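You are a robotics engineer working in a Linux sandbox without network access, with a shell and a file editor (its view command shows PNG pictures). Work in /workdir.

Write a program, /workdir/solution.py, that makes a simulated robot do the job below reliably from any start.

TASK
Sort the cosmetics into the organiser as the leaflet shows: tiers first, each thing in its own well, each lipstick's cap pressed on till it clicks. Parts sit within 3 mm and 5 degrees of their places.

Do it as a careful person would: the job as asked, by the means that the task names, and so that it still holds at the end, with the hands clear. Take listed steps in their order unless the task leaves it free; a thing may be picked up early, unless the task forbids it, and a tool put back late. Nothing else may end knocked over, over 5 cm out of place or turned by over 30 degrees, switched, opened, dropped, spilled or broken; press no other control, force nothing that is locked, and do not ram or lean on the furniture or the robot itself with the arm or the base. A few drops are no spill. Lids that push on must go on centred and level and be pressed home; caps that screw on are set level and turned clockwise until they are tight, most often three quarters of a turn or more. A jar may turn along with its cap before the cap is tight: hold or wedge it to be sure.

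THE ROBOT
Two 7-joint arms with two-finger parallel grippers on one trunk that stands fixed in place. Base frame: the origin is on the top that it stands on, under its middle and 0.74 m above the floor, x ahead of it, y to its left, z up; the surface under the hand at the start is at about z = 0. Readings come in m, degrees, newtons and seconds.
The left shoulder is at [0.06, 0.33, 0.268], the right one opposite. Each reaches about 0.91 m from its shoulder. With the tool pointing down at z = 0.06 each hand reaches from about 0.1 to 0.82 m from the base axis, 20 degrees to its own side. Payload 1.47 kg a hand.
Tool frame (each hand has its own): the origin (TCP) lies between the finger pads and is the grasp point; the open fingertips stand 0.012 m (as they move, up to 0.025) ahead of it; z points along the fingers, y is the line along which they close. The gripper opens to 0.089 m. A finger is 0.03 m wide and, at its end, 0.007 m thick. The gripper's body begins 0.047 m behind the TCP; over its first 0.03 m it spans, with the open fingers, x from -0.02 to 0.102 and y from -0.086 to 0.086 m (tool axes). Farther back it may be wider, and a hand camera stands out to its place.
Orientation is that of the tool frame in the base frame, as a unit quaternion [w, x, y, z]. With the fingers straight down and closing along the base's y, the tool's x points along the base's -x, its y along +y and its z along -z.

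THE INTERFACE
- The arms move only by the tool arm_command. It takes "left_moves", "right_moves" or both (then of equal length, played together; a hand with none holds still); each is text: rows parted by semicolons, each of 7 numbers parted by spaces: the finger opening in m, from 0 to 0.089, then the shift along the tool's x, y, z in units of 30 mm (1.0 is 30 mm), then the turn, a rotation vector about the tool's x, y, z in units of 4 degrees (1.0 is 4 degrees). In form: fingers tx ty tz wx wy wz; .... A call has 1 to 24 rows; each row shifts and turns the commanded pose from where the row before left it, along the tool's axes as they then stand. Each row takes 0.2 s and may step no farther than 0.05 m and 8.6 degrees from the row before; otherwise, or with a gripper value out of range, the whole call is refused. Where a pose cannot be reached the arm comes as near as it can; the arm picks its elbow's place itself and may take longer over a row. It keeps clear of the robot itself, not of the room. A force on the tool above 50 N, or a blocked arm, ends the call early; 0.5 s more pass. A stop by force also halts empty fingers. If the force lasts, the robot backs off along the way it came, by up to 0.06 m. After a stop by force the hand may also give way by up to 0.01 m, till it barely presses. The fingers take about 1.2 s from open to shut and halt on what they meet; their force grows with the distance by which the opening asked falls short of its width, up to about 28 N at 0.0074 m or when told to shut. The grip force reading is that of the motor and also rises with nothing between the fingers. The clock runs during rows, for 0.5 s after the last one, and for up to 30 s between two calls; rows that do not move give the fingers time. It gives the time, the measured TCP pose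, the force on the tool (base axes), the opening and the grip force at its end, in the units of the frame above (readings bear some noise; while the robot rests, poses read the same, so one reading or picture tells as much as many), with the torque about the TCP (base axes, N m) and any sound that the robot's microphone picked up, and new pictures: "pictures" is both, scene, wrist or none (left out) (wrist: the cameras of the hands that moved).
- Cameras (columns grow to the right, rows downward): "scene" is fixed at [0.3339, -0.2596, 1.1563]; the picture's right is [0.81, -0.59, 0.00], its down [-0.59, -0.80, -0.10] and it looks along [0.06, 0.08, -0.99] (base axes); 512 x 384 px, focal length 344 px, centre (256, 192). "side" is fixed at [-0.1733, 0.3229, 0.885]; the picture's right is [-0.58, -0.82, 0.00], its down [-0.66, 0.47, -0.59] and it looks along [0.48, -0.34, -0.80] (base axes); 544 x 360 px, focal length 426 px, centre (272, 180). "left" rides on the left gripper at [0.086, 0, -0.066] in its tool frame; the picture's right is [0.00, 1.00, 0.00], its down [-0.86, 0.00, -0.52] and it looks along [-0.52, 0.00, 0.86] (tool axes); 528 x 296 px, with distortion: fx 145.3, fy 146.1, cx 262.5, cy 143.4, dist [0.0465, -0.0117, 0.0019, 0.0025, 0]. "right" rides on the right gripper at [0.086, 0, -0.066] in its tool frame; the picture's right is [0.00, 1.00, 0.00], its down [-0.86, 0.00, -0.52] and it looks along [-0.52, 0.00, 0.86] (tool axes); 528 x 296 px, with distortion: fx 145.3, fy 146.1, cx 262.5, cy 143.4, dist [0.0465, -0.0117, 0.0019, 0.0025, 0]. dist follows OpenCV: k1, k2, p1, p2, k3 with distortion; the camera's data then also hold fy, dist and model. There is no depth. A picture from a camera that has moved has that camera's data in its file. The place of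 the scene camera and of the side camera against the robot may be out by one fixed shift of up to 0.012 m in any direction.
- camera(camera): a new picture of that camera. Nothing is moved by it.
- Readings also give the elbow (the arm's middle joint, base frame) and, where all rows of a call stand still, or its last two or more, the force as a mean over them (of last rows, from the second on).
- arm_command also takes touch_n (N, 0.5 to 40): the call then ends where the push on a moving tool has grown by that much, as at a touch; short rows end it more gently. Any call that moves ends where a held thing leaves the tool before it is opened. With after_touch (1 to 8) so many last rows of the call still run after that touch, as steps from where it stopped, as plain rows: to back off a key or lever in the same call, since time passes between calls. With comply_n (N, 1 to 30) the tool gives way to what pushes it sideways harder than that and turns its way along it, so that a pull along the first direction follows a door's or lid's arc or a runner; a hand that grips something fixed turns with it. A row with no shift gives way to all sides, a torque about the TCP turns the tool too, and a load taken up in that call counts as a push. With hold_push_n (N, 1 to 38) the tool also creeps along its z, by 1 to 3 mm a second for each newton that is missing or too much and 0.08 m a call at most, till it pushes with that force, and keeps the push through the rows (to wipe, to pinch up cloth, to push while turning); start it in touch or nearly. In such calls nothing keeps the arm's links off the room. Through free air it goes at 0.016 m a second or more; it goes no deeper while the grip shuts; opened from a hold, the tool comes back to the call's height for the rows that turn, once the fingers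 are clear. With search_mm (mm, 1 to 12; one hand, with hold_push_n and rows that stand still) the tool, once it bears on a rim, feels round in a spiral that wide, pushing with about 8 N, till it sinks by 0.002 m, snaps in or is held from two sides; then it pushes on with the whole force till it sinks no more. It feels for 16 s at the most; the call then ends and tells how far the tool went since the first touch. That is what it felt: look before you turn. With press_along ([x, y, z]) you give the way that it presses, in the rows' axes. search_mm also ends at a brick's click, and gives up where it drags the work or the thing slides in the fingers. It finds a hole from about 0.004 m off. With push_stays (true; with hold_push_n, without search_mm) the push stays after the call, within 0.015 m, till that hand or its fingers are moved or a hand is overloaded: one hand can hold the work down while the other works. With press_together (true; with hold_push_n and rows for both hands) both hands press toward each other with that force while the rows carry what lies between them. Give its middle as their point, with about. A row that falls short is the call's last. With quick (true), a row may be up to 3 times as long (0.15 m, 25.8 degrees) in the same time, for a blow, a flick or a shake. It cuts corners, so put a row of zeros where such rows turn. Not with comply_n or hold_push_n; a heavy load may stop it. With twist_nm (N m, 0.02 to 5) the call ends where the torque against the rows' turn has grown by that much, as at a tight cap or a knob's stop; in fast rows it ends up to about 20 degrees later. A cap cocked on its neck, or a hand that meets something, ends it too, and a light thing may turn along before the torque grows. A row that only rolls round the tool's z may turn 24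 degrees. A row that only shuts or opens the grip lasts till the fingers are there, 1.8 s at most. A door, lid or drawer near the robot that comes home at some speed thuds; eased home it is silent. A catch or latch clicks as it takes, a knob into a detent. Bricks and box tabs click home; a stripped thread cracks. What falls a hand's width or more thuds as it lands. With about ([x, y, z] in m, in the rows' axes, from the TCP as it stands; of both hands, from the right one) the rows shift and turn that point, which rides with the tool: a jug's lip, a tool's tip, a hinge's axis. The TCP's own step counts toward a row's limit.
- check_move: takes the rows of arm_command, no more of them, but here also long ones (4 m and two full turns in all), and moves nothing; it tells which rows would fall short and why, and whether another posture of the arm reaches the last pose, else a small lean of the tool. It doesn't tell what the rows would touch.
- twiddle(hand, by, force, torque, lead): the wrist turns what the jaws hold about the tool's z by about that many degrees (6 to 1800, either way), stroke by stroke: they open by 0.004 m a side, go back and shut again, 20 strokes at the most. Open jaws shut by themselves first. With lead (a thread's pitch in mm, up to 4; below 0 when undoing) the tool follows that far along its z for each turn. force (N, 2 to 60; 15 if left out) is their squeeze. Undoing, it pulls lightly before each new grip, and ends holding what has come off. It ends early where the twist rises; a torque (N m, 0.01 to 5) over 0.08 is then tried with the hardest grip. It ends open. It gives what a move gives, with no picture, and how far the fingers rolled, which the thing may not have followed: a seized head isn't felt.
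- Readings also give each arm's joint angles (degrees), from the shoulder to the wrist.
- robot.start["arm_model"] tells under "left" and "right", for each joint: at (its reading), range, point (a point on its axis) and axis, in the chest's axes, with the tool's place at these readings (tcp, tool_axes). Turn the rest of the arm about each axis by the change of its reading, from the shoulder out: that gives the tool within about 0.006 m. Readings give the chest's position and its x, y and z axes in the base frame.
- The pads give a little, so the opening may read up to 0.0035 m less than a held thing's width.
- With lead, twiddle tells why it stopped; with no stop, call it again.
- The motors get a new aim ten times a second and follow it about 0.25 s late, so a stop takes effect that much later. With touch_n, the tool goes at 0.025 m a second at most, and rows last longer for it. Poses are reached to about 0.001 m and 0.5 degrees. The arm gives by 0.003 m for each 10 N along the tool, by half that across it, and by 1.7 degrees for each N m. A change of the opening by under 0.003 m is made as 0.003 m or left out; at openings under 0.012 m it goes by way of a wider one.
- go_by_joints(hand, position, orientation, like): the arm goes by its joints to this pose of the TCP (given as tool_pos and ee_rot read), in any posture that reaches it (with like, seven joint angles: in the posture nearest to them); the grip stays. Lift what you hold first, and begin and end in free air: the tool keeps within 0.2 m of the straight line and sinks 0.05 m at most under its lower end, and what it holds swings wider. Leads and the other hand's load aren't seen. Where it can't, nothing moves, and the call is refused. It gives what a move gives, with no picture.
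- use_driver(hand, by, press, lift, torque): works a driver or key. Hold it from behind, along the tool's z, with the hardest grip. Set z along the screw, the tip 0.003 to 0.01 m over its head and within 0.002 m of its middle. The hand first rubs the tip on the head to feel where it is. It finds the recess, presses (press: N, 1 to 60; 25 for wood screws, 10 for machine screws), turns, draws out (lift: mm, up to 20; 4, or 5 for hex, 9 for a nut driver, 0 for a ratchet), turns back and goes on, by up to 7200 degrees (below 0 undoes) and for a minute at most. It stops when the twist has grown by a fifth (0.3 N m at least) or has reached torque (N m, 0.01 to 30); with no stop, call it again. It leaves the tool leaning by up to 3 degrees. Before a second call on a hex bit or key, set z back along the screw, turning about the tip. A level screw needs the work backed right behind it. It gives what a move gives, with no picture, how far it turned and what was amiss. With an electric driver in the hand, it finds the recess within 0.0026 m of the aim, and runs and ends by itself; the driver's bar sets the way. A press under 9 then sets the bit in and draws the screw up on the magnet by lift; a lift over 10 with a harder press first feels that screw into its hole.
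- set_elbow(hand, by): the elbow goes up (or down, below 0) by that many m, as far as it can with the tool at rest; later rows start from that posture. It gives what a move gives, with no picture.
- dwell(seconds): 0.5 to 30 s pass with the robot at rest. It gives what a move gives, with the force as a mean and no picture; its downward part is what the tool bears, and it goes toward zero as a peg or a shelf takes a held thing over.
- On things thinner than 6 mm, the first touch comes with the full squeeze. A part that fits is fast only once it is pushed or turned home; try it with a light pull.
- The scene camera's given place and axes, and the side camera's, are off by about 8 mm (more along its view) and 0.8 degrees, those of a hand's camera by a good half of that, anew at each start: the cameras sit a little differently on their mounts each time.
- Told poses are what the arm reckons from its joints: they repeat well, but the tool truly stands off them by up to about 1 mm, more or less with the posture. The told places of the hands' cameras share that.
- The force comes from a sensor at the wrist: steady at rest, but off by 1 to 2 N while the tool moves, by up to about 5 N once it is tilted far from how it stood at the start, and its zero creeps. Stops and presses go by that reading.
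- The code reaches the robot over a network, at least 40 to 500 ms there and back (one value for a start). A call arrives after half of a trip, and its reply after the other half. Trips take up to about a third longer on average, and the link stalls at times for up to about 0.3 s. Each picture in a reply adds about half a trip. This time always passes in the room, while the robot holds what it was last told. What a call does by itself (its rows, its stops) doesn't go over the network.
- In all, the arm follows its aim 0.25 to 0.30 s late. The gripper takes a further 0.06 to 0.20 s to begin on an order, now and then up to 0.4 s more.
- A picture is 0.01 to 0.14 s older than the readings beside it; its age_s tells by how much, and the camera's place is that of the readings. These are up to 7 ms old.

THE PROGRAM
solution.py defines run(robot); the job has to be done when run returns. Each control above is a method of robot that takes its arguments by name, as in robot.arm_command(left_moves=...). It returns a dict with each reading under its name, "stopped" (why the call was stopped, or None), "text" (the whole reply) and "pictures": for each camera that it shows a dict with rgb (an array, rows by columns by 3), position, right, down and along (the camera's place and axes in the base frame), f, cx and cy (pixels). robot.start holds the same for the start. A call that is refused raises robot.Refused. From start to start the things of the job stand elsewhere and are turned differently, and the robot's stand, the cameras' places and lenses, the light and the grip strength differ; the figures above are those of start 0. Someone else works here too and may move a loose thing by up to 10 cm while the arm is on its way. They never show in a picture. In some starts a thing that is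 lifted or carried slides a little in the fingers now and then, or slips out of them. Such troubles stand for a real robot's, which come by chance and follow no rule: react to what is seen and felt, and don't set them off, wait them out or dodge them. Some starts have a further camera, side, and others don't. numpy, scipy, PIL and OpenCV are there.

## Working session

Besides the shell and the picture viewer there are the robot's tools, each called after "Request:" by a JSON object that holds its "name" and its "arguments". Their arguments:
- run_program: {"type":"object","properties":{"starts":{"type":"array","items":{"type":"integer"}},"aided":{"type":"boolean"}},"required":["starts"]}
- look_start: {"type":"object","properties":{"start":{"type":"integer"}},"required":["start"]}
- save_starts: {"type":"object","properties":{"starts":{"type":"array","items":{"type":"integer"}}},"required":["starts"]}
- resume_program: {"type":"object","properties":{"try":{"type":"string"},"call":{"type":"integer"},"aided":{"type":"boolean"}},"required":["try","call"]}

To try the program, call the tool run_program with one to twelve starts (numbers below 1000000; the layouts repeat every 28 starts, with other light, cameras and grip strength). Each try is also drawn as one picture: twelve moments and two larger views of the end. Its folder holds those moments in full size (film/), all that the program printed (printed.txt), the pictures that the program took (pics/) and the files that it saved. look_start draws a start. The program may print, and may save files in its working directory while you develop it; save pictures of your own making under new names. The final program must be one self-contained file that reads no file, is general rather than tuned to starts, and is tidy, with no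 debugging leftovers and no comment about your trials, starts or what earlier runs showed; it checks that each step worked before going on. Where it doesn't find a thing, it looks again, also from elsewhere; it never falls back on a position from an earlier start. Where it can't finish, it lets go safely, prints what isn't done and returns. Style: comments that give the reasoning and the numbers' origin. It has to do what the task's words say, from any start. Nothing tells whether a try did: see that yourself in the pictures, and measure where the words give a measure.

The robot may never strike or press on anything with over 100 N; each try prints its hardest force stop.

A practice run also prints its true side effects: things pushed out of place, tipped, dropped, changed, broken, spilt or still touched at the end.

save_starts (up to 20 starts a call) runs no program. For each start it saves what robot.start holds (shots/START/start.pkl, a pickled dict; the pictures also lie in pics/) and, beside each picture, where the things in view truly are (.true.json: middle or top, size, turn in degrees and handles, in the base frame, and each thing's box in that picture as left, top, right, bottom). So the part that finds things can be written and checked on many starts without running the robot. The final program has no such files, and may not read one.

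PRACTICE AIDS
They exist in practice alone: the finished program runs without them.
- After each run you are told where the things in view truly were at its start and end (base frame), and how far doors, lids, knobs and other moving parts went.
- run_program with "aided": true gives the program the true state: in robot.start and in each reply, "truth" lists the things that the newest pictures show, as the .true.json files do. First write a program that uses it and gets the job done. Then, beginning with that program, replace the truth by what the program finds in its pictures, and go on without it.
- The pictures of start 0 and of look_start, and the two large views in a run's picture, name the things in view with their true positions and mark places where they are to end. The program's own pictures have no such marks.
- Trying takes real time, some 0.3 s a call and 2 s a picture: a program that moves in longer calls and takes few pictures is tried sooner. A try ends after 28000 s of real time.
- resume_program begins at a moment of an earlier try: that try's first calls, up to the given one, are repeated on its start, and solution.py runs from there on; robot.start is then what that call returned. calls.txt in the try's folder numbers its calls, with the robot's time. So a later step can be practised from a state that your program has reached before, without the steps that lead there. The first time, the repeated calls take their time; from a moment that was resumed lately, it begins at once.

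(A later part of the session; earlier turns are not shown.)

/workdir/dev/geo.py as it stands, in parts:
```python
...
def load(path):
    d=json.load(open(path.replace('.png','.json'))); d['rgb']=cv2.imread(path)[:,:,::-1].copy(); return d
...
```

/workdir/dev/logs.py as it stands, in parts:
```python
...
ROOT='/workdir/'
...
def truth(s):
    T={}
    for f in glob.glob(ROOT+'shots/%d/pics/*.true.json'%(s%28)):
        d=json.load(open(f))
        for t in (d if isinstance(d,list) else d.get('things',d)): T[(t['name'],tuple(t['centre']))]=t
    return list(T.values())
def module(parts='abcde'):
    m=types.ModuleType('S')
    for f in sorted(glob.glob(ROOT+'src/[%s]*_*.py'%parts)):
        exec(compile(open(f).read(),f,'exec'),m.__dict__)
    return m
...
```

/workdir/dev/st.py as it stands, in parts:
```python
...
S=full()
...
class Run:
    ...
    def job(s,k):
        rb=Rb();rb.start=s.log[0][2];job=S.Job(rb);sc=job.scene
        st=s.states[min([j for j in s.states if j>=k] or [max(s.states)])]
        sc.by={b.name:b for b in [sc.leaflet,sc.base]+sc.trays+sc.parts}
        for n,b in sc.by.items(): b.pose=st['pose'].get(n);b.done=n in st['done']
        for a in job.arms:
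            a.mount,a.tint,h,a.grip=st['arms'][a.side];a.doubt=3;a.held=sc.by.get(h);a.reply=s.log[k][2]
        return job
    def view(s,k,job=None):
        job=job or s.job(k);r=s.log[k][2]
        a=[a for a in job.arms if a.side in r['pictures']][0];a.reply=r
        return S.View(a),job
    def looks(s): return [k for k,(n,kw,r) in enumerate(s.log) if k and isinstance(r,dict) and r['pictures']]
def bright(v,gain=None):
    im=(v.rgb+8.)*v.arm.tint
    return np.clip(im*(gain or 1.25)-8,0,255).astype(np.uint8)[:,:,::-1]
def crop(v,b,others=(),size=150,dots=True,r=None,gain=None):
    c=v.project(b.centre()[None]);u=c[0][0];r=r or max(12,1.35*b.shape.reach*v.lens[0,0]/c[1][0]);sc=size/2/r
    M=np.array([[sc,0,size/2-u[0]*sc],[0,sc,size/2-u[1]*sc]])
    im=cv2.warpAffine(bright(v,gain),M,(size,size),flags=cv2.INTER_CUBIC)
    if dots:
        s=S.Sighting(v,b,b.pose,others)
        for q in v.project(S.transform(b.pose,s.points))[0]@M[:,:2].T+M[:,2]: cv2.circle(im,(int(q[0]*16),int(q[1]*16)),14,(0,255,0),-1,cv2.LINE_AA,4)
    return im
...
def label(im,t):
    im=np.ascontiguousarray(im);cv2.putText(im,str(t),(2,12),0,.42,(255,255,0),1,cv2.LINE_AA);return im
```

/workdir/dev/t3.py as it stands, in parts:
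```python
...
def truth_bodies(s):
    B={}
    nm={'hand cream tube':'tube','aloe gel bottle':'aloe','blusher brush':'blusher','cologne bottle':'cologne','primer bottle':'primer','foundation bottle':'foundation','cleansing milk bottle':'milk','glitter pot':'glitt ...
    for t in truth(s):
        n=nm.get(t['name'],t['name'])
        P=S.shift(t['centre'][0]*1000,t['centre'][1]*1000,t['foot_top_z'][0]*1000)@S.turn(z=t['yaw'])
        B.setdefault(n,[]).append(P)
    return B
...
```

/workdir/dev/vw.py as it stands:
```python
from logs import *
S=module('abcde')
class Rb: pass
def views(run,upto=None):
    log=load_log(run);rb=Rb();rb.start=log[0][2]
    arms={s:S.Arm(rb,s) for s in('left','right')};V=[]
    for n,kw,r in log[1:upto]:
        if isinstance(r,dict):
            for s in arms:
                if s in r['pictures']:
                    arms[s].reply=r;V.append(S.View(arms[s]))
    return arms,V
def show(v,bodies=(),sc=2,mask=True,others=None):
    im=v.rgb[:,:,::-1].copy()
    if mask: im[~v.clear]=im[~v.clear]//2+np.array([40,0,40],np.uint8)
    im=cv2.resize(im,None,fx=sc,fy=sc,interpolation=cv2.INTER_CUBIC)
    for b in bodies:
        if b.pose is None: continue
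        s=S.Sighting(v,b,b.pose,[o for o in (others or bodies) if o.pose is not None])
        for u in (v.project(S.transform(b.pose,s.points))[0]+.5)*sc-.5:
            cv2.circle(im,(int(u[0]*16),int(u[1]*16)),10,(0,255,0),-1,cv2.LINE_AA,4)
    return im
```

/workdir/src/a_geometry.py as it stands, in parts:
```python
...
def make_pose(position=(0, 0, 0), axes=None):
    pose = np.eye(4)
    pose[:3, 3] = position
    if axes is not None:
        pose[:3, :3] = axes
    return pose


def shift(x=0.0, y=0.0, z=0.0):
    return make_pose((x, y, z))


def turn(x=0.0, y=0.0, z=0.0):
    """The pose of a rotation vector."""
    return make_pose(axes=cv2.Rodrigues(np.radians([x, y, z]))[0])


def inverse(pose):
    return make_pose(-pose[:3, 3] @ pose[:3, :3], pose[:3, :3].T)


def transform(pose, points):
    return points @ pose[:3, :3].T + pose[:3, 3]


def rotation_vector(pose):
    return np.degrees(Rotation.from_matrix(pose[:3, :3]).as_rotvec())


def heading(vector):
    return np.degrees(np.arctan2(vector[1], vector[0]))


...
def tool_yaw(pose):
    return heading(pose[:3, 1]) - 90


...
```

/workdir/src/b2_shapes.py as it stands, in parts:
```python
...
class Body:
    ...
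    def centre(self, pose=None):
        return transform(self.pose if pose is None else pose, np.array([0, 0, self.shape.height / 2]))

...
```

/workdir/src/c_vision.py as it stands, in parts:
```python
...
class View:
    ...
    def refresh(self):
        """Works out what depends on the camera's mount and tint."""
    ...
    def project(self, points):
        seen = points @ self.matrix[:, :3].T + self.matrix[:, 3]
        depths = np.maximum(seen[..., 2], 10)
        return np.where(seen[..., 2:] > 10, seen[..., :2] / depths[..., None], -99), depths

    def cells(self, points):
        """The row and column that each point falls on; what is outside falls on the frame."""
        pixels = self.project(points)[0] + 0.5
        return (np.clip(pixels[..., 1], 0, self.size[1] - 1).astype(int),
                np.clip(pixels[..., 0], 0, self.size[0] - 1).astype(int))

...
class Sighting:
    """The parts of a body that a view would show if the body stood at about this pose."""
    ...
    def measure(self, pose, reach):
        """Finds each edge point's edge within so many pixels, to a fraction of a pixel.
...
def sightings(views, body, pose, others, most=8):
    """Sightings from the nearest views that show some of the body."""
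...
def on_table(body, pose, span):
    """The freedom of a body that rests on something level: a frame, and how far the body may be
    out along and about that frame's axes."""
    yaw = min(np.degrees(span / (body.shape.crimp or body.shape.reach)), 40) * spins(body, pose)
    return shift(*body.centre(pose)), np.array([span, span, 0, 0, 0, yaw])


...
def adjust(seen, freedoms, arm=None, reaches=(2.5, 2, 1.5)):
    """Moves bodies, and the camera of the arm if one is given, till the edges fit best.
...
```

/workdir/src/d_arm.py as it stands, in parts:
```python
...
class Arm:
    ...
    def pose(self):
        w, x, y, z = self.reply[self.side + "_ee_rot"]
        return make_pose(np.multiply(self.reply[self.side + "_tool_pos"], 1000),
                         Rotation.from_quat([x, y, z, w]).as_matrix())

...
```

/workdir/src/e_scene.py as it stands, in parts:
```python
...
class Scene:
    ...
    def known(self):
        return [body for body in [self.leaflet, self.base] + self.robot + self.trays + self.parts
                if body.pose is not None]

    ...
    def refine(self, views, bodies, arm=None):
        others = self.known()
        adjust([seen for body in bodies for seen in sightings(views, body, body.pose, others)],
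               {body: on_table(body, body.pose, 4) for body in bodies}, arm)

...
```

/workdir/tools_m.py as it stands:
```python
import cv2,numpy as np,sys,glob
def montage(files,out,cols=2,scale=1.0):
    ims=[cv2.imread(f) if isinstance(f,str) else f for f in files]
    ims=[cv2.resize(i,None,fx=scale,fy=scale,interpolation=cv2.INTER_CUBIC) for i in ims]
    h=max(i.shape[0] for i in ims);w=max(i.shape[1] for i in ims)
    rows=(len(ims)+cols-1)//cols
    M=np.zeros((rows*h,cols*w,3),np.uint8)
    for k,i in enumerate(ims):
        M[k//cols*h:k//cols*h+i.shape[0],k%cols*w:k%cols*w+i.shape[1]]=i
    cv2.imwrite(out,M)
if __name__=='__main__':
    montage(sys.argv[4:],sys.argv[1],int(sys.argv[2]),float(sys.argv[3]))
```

View /workdir/tmp/a.png

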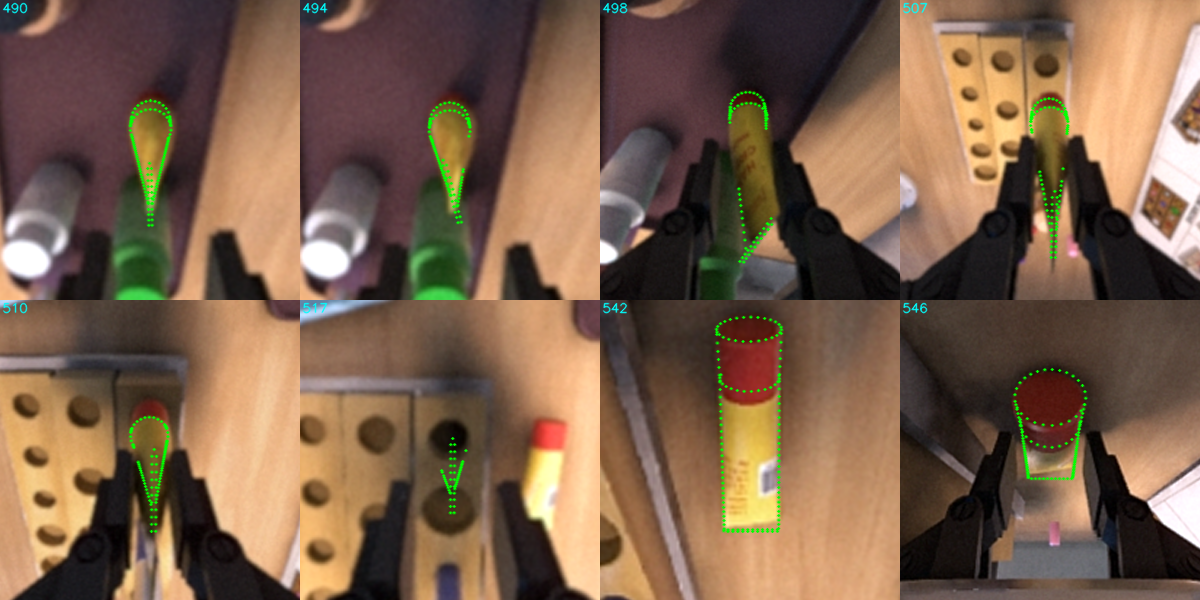

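```bash
cd /workdir/dev; export OMP_NUM_THREADS=1; cat > q8.py <<'E'
from st import *
ims=[]
for run,ks in (('016_start0',(542,571,602)),('016_start1',(561,623))):
    R=Run(run)
    for k in ks:
        k=max(j for j in R.looks() if j<=k);v,job=R.view(k);sc=job.scene;b=sc.by['tube']
        ims.append(label(crop(v,b,sc.known(),330,r=1.15*b.shape.reach*145/v.project(b.centre()[None])[1][0]),k))
R=Run('016_start0');job=R.job(75);sc=job.scene;b=sc.by['tube'];b.pose=S.shift(568,179,4)@S.turn(z=-87)
V=sorted([R.view(k,job)[0] for k in R.looks() if k<=75],key=lambda v:np.linalg.norm(v.eye-b.centre()))
V=[v for v in V if v.clear[v.cells(S.transform(b.pose,b.shape.hull))].mean()>.8]
for v in V[:3]: ims.append(crop(v,b,sc.known(),330))
montage(ims,'../tmp/a.png',4)
print([t for t in truth(0) if 'tube' in t['name']])
E
python3 q8.py
```

```text
[{'name': 'hand cream tube', 'centre': [0.568, 0.179, 0.053], 'size': [0.034, 0.026, 0.098], 'yaw': -87.0, 'tilt': 0, 'foot_top_z': [0.004, 0.102], 'box': [270, 151, 283, 174]}]
```

View /workdir/tmp/a.png

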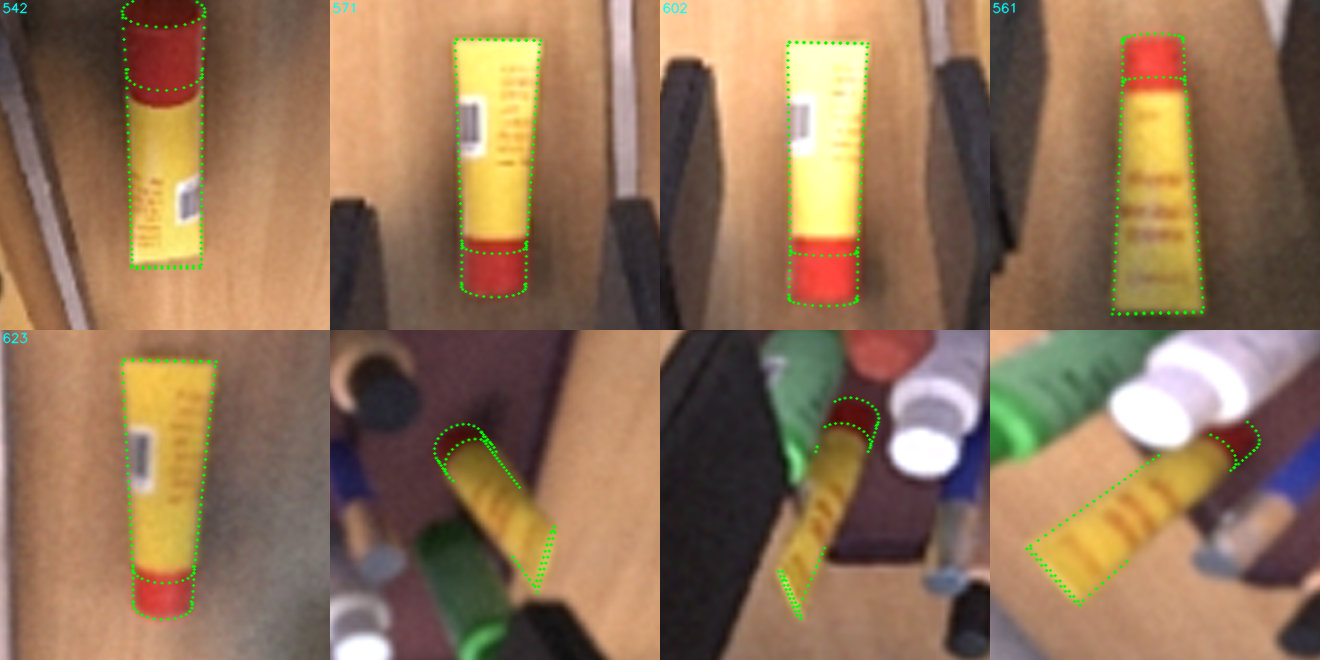

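```bash
cd /workdir/dev; export OMP_NUM_THREADS=1; cat > cl.py <<'E'
from logs import *
log=pickle.load(open(ROOT+'runs/%s/log.pkl'%sys.argv[1],'rb'))
S=module('a')
for k in eval(sys.argv[2]):
    n,kw,r=log[k]
    if isinstance(r,str): print(k,n,'REFUSED',r[:100]);continue
    if n=='check_move': print(k,n,r['text'][:150]);continue
    side='left' if 'left_moves' in kw or kw.get('hand')=='left' else 'right'
    w,x,y,z=r[side+'_ee_rot'];R=S.Rotation.from_quat([x,y,z,w]).as_matrix();P=S.make_pose(np.multiply(r[side+'_tool_pos'],1000),R)
    print(k,side[0],'t%.0f'%r['clock'],'rows',kw.get(side+'_moves','').count(';')+1,{a:b for a,b in kw.items() if 'moves' not in a and a not in('position','orientation','like')},P[:3,3].round(1),'yaw %.0f lean %.0f'%(S.tool_yaw(P),np.degrees(np.arccos(-R[2,2]))),'F',np.round(r[side+'_ft_force'],1),'w %.1f'%(r[side+'_gripper_width']*1000),(r['stopped'] or '')[:int(sys.argv[3]) if len(sys.argv)>3 else 50])
E
python3 cl.py 016_start0 '[80,81,82,83,340,341,342,343,602,603,604,605,633,125,126]' 200; python3 cl.py 016_start0 '[818,819]' 200;python3 cl.py 016_start1 '[96,752,753]' 200
```

```text
80 r t151 rows 1 {'pictures': 'wrist'} [ 333.1 -354.7  155.9] yaw -177 lean 0 F [ 0.2  0.  -0.2] w 58.0 
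81 r t152 rows 1 {} [ 332.9 -354.8  155.7] yaw -178 lean 0 F [-0.2  0.  -0.2] w 58.0 
82 r t158 rows 24 {'touch_n': 5.0} [ 333.  -354.3   62. ] yaw -177 lean 0 F [0.3 0.3 0.2] w 58.0 
83 r t159 rows 6 {'touch_n': 5.0} [ 332.9 -354.2   46.4] yaw -177 lean 0 F [-0.5 -0.5  3. ] w 58.0 stopped in row 6 (right hand): the force on the tool changed by as much as was asked; the commanded pose now lies on the row's line, as far along as the tool got
340 r t634 rows 1 {'pictures': 'wrist'} [ 548.1 -562.4  159.2] yaw -210 lean 55 F [ 0.1  0.  -0.1] w 32.8 
341 r t635 rows 1 {} [ 546.5 -562.7  160.2] yaw -209 lean 55 F [ 0.2 -0.1  0.1] w 32.8 
342 r t640 rows 24 {'touch_n': 5.0} [ 547.4 -563.6   65.4] yaw -209 lean 55 F [-0.1 -0.1  0.1] w 32.8 
343 r t643 rows 9 {'touch_n': 5.0} [ 547.1 -562.5   33.8] yaw -209 lean 55 F [ 0.1 -0.3  1.1] w 32.8 stopped in row 9 (right hand): the force on the tool changed by as much as was asked; the commanded pose now lies on the row's line, as far along as the tool got
602 r t1124 rows 1 {'pictures': 'wrist'} [455.6 -94.  181.5] yaw 87 lean 45 F [-0.1 -0.2  0.4] w 37.2 
603 r t1124 rows 1 {} [457.  -90.8 181.8] yaw 86 lean 45 F [0.1 0.1 0.4] w 37.2 
604 r t1130 rows 24 {'touch_n': 5.0} [457.3 -91.1  86.9] yaw 86 lean 45 F [ 0.3 -0.2  0.4] w 37.2 
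605 r t1133 rows 14 {'touch_n': 5.0} [455.9 -90.3  42.9] yaw 86 lean 45 F [ 0.  -0.2  1.2] w 37.2 stopped in row 13 (right hand): the force on the tool changed by as much as was asked; the commanded pose now lies on the row's line, as far along as the tool got
633 r t1195 rows 14 {'touch_n': 5.0} [456.9 -98.   33.4] yaw -94 lean 25 F [ 0.5 -0.5  1.6] w 36.3 stopped in row 14 (right hand): the force on the tool changed by as much as was asked; the commanded pose now lies on the row's line, as far along as the tool got
125 r t229 rows 15 {'touch_n': 5.0} [ 277.5 -157.8   57.9] yaw 90 lean 0 F [ 0.1  0.  -1.5] w 46.0 stopped in row 6 (right hand): the force on the tool changed by as much as was asked; the commanded pose now lies on the row's line, as far along as the tool got
126 r t234 rows 6 {'hold_push_n': 8, 'search_mm': 5} [ 277.1 -159.4   47.3] yaw 90 lean 2 F [ 0.1 -0.1  0.3] w 46.0 stopped in row 6 (right hand): it sank and bears again, or is held from two sides; the commanded pose is now the measured one
818 r t1526 rows 20 {'touch_n': 5.0} [ 324.3 -256.9  116.4] yaw -16 lean 2 F [0.9 0.3 1.4] w 34.4 stopped in row 9 (right hand): the force on the tool changed by as much as was asked; the commanded pose now lies on the row's line, as far along as the tool got
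819 r t1545 rows 6 {'hold_push_n': 8, 'search_mm': 5} [ 325.5 -259.3   97.4] yaw -13 lean 3 F [ 8.  -3.7  7.7] w 34.4 
96 r t185 rows 6 {'hold_push_n': 8, 'search_mm': 5} [276.9 -64.5  52. ] yaw 90 lean 2 F [0.2 0.4 0.7] w 46.1 stopped in row 6 (right hand): it sank and bears again, or is held from two sides; the commanded pose is now the measured one
752 r t1395 rows 20 {'touch_n': 5.0} [328.7  37.5 125.7] yaw -150 lean 0 F [0.6 0.2 0.1] w 17.9 stopped in row 7 (right hand): the force on the tool changed by as much as was asked; the commanded pose now lies on the row's line, as far along as the tool got
753 r t1414 rows 6 {'hold_push_n': 8, 'search_mm': 5} [333.1  35.5 109.6] yaw -149 lean 1 F [-3.3  6.5  6.8] w 17.9 
```

```bash
cd /workdir/dev; export OMP_NUM_THREADS=1; cat > q9.py <<'E'
from st import *
from t3 import truth_bodies
for run,s in (('016_start0',0),('016_start1',1)):
    R=Run(run);last={}
    for k in sorted(R.states):
        if k>190: break
        for n in ('base',):
            p=R.states[k]['pose'].get(n)
            if p is not None and (n not in last or abs(p-last[n]).max()>1e-3): print(k,n,p[:2,3],'%.2f'%S.heading(p[:3,0]),end='; ');last[n]=p
    print()
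    k0=75 if s==0 else 70
    job=R.job(k0);sc=job.scene;T=truth_bodies(s)
    print([(b.name,(b.pose[:2,3]-min(T[b.name if b.name in T else 'lipstick'],key=lambda P:np.linalg.norm(P[:2,3]-b.pose[:2,3]))[:2,3]).round(1).tolist()) for b in sc.tiers+sc.cosmetics if b.name in T or 'lips' in b.name])
    V=[R.view(k,job)[0] for k in R.looks() if k<=k0]
    for it in range(4):
        for arm in job.arms:
            own=[v for v in V if v.arm is arm]
            sc.refine(own,[sc.base]+sc.trays+sc.parts,arm)
            for v in own: v.refresh()
            d=S.inverse(S.CAMERA)@arm.mount;print(arm.side,d[:3,3],S.rotation_vector(d),sc.base.pose[:2,3],end=' | ')
        print()
E
python3 q9.py
```

```text
75 base [ 328.06 -159.84] -90.09; 117 base [ 328.46 -159.17] -90.07; 121 base [ 328.42 -158.74] -90.22; 129 base [ 328.4  -159.55] -90.05; 146 base [ 328.54 -158.94] -90.09; 150 base [ 328.47 -158.93] -90.19; 158 base [ 328.45 -159.45] -90.09; 
[('low tier', [-0.5, -0.4]), ('middle tier', [-0.3, 0.4]), ('high tier', [-0.1, -0.6]), ('mascara', [0.4, 1.4]), ('tube', [1.9, 2.5]), ('blusher', [1.4, 0.9]), ('aloe', [1.8, 1.7]), ('cologne', [-0.1, -0.3]), ('primer', [-0.2, 3.4]), ('milk', [1.2, 1.9]), ('foundation', [2.4, 4.7]), ('glitter', [0.2, -0.2]), ('wax', [-0.2, 0.1]), ('red lipstick', [0.3, 3.2]), ('pink lipstick', [-0.5, 1.3]), ('purple lipstick', [-0.5, 0.9])]
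right [ 0.88  6.22 -0.18] [-0.08  0.01  0.2 ] [ 328.06 -159.84] | left [-2.81  2.97  6.56] [-0.38 -0.05  0.13] [ 327.83 -159.43] | 
right [ 0.9   6.24 -0.21] [-0.07  0.01  0.19] [ 328.06 -159.83] | left [-2.73  2.79  6.74] [-0.41 -0.07  0.15] [ 327.71 -159.37] | 
right [ 0.92  6.24 -0.21] [-0.07  0.01  0.18] [ 328.06 -159.83] | left [-2.71  2.73  6.8 ] [-0.42 -0.08  0.15] [ 327.69 -159.36] | 
right [ 0.93  6.24 -0.22] [-0.07  0.01  0.18] [ 328.06 -159.83] | left [-2.71  2.73  6.79] [-0.42 -0.08  0.15] [ 327.68 -159.37] | 
70 base [328.43 -59.93] -90.13; 87 base [328.67 -59.5 ] -90.18; 91 base [328.84 -58.8 ] -90.29; 99 base [328.35 -59.32] -90.13; 116 base [328.49 -59.79] -90.13; 120 base [328.57 -59.37] -90.20; 127 base [328.42 -59.14] -90.14; Traceback (most recent call last):
  File "/workdir/dev/q9.py", line 13, in <module>
    print([(b.name,(b.pose[:2,3]-min(T[b.name if b.name in T else 'lipstick'],key=lambda P:np.linalg.norm(P[:2,3]-b.pose[:2,3]))[:2,3]).round(1).tolist()) for b in sc.tiers+sc.cosmetics if b.name in T or 'lips' in b.name])
                    ~~~~~~^^^^^^
TypeError: 'NoneType' object is not subscriptable
```

```bash
cd /workdir/dev; export OMP_NUM_THREADS=1; cat > q10.py <<'E'
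from st import *
from t3 import truth_bodies
run,s,k0='016_start0',0,75
R=Run(run);job=R.job(k0);sc=job.scene;T=truth_bodies(s)
V=[R.view(k,job)[0] for k in R.looks() if k<=k0]
B=[b for b in sc.tiers+sc.cosmetics if b.name in T or 'lips' in b.name]
true={b:min(T[b.name if b.name in T else 'lipstick'],key=lambda P:np.linalg.norm(P[:2,3]-b.pose[:2,3])) for b in B}
def put():
    for b in B: b.pose=b.pose.copy();b.pose[:3,3]=true[b][:3,3]
put()
for arm in job.arms:
    own=[v for v in V if v.arm is arm]
    for it in range(4):
        put()
        S.adjust([x for b in B for x in S.sightings(own,b,b.pose,sc.known())],{b:S.on_table(b,b.pose,.3) for b in B},arm)
        for v in own: v.refresh()
    d=S.inverse(S.CAMERA)@arm.mount;print(arm.side,d[:3,3],S.rotation_vector(d))
    put();sc.refine(own,B);sc.refine(own,B)
    print([(b.name,(b.pose-true[b])[:2,3].round(1).tolist()) for b in B])
put()
own=[v for v in V if v.arm.side=='left']
ims=[]
for n in ('foundation','primer','red lipstick'):
    b=sc.by[n]
    for x in S.sightings(own,b,b.pose,sc.known())[:6]: ims.append(crop(x.view,b,sc.known(),200))
montage(ims,'../tmp/a.png',6)
E
python3 q10.py
```

```text
right [ 1.45  6.27 -0.11] [-0.07 -0.05  0.15]
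[('low tier', [-0.4, -0.4]), ('middle tier', [-0.2, 0.4]), ('high tier', [-0.1, -0.6]), ('mascara', [0.3, 1.9]), ('tube', [2.2, 2.3]), ('blusher', [1.1, 0.8]), ('aloe', [1.5, 1.9]), ('cologne', [-0.4, -0.5]), ('primer', [-0.6, 5.1]), ('milk', [0.9, 2.1]), ('foundation', [1.2, 2.2]), ('glitter', [0.2, -1.0]), ('wax', [-0.1, -0.1]), ('red lipstick', [0.3, 5.0]), ('pink lipstick', [-0.6, 2.1]), ('purple lipstick', [-0.6, 0.7])]
left [-2.56  2.54  6.8 ] [-0.46 -0.11  0.14]
[('low tier', [-0.6, 1.8]), ('middle tier', [-0.3, 0.6]), ('high tier', [-0.9, -0.1]), ('mascara', [0.4, 0.2]), ('tube', [1.3, -0.2]), ('blusher', [0.7, 0.3]), ('aloe', [0.6, -0.4]), ('cologne', [-0.3, -0.3]), ('primer', [-0.5, -0.5]), ('milk', [0.3, -0.0]), ('foundation', [0.3, 0.1]), ('glitter', [-0.3, 0.1]), ('wax', [-0.4, -0.9]), ('red lipstick', [-0.4, -0.1]), ('pink lipstick', [-0.7, -0.6]), ('purple lipstick', [-0.4, -0.3])]
```

View /workdir/tmp/a.png

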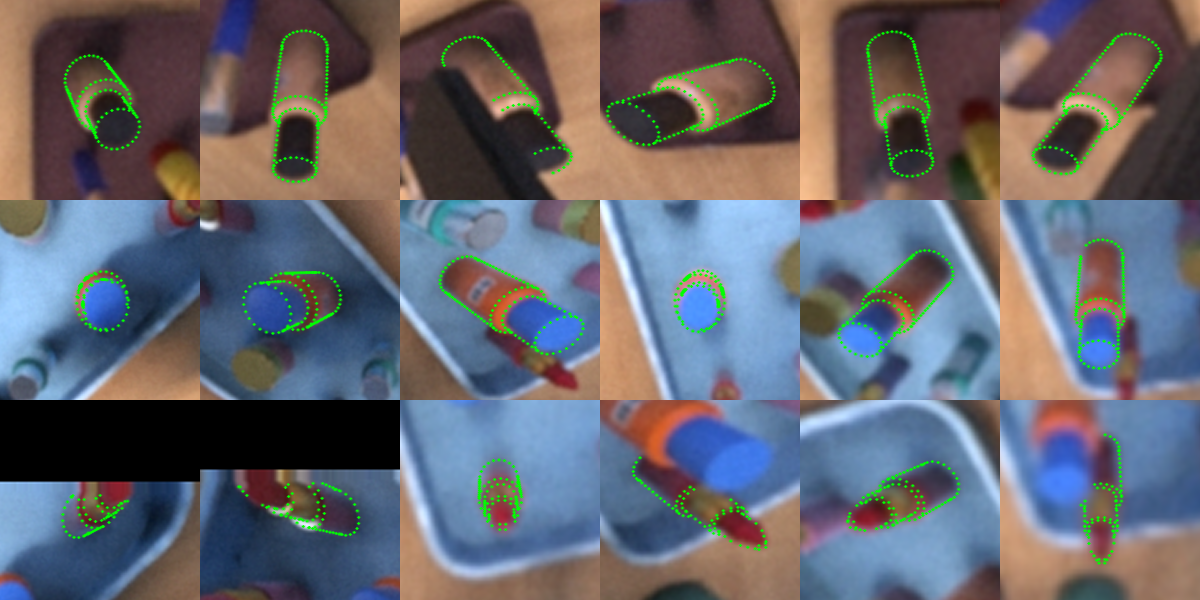

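```bash
cd /workdir/dev; export OMP_NUM_THREADS=1; cat > q11.py <<'E'
from st import *
R=Run('016_start0');j0=R.job(75);P0=j0.scene.base.pose
v,job=R.view(max(j for j in R.looks() if j<=121));sc=job.scene
sc.base.pose=P0
im=cv2.resize(bright(v,1.0),None,fx=4,fy=4,interpolation=cv2.INTER_CUBIC)
for b in (sc.base,sc.by['low tier']):
    s=S.Sighting(v,b,b.pose,sc.known());loc,found,across,w=s.measure(b.pose,2.5)
    px=v.project(S.transform(b.pose,loc))[0]
    for p,f,ww in zip(px,found,w):
        p=(p+.5)*4-.5;f=(f+.5)*4-.5
        cv2.circle(im,(int(p[0]*16),int(p[1]*16)),24,(0,255,0) if b is sc.base else (255,0,0),-1,cv2.LINE_AA,4)
        if ww>.3: cv2.circle(im,(int(f[0]*16),int(f[1]*16)),20,(0,0,255),-1,cv2.LINE_AA,4)
cv2.imwrite('../tmp/a.png',im[:800,500:1700])
E
python3 q11.py
```

```text
(no output)
```

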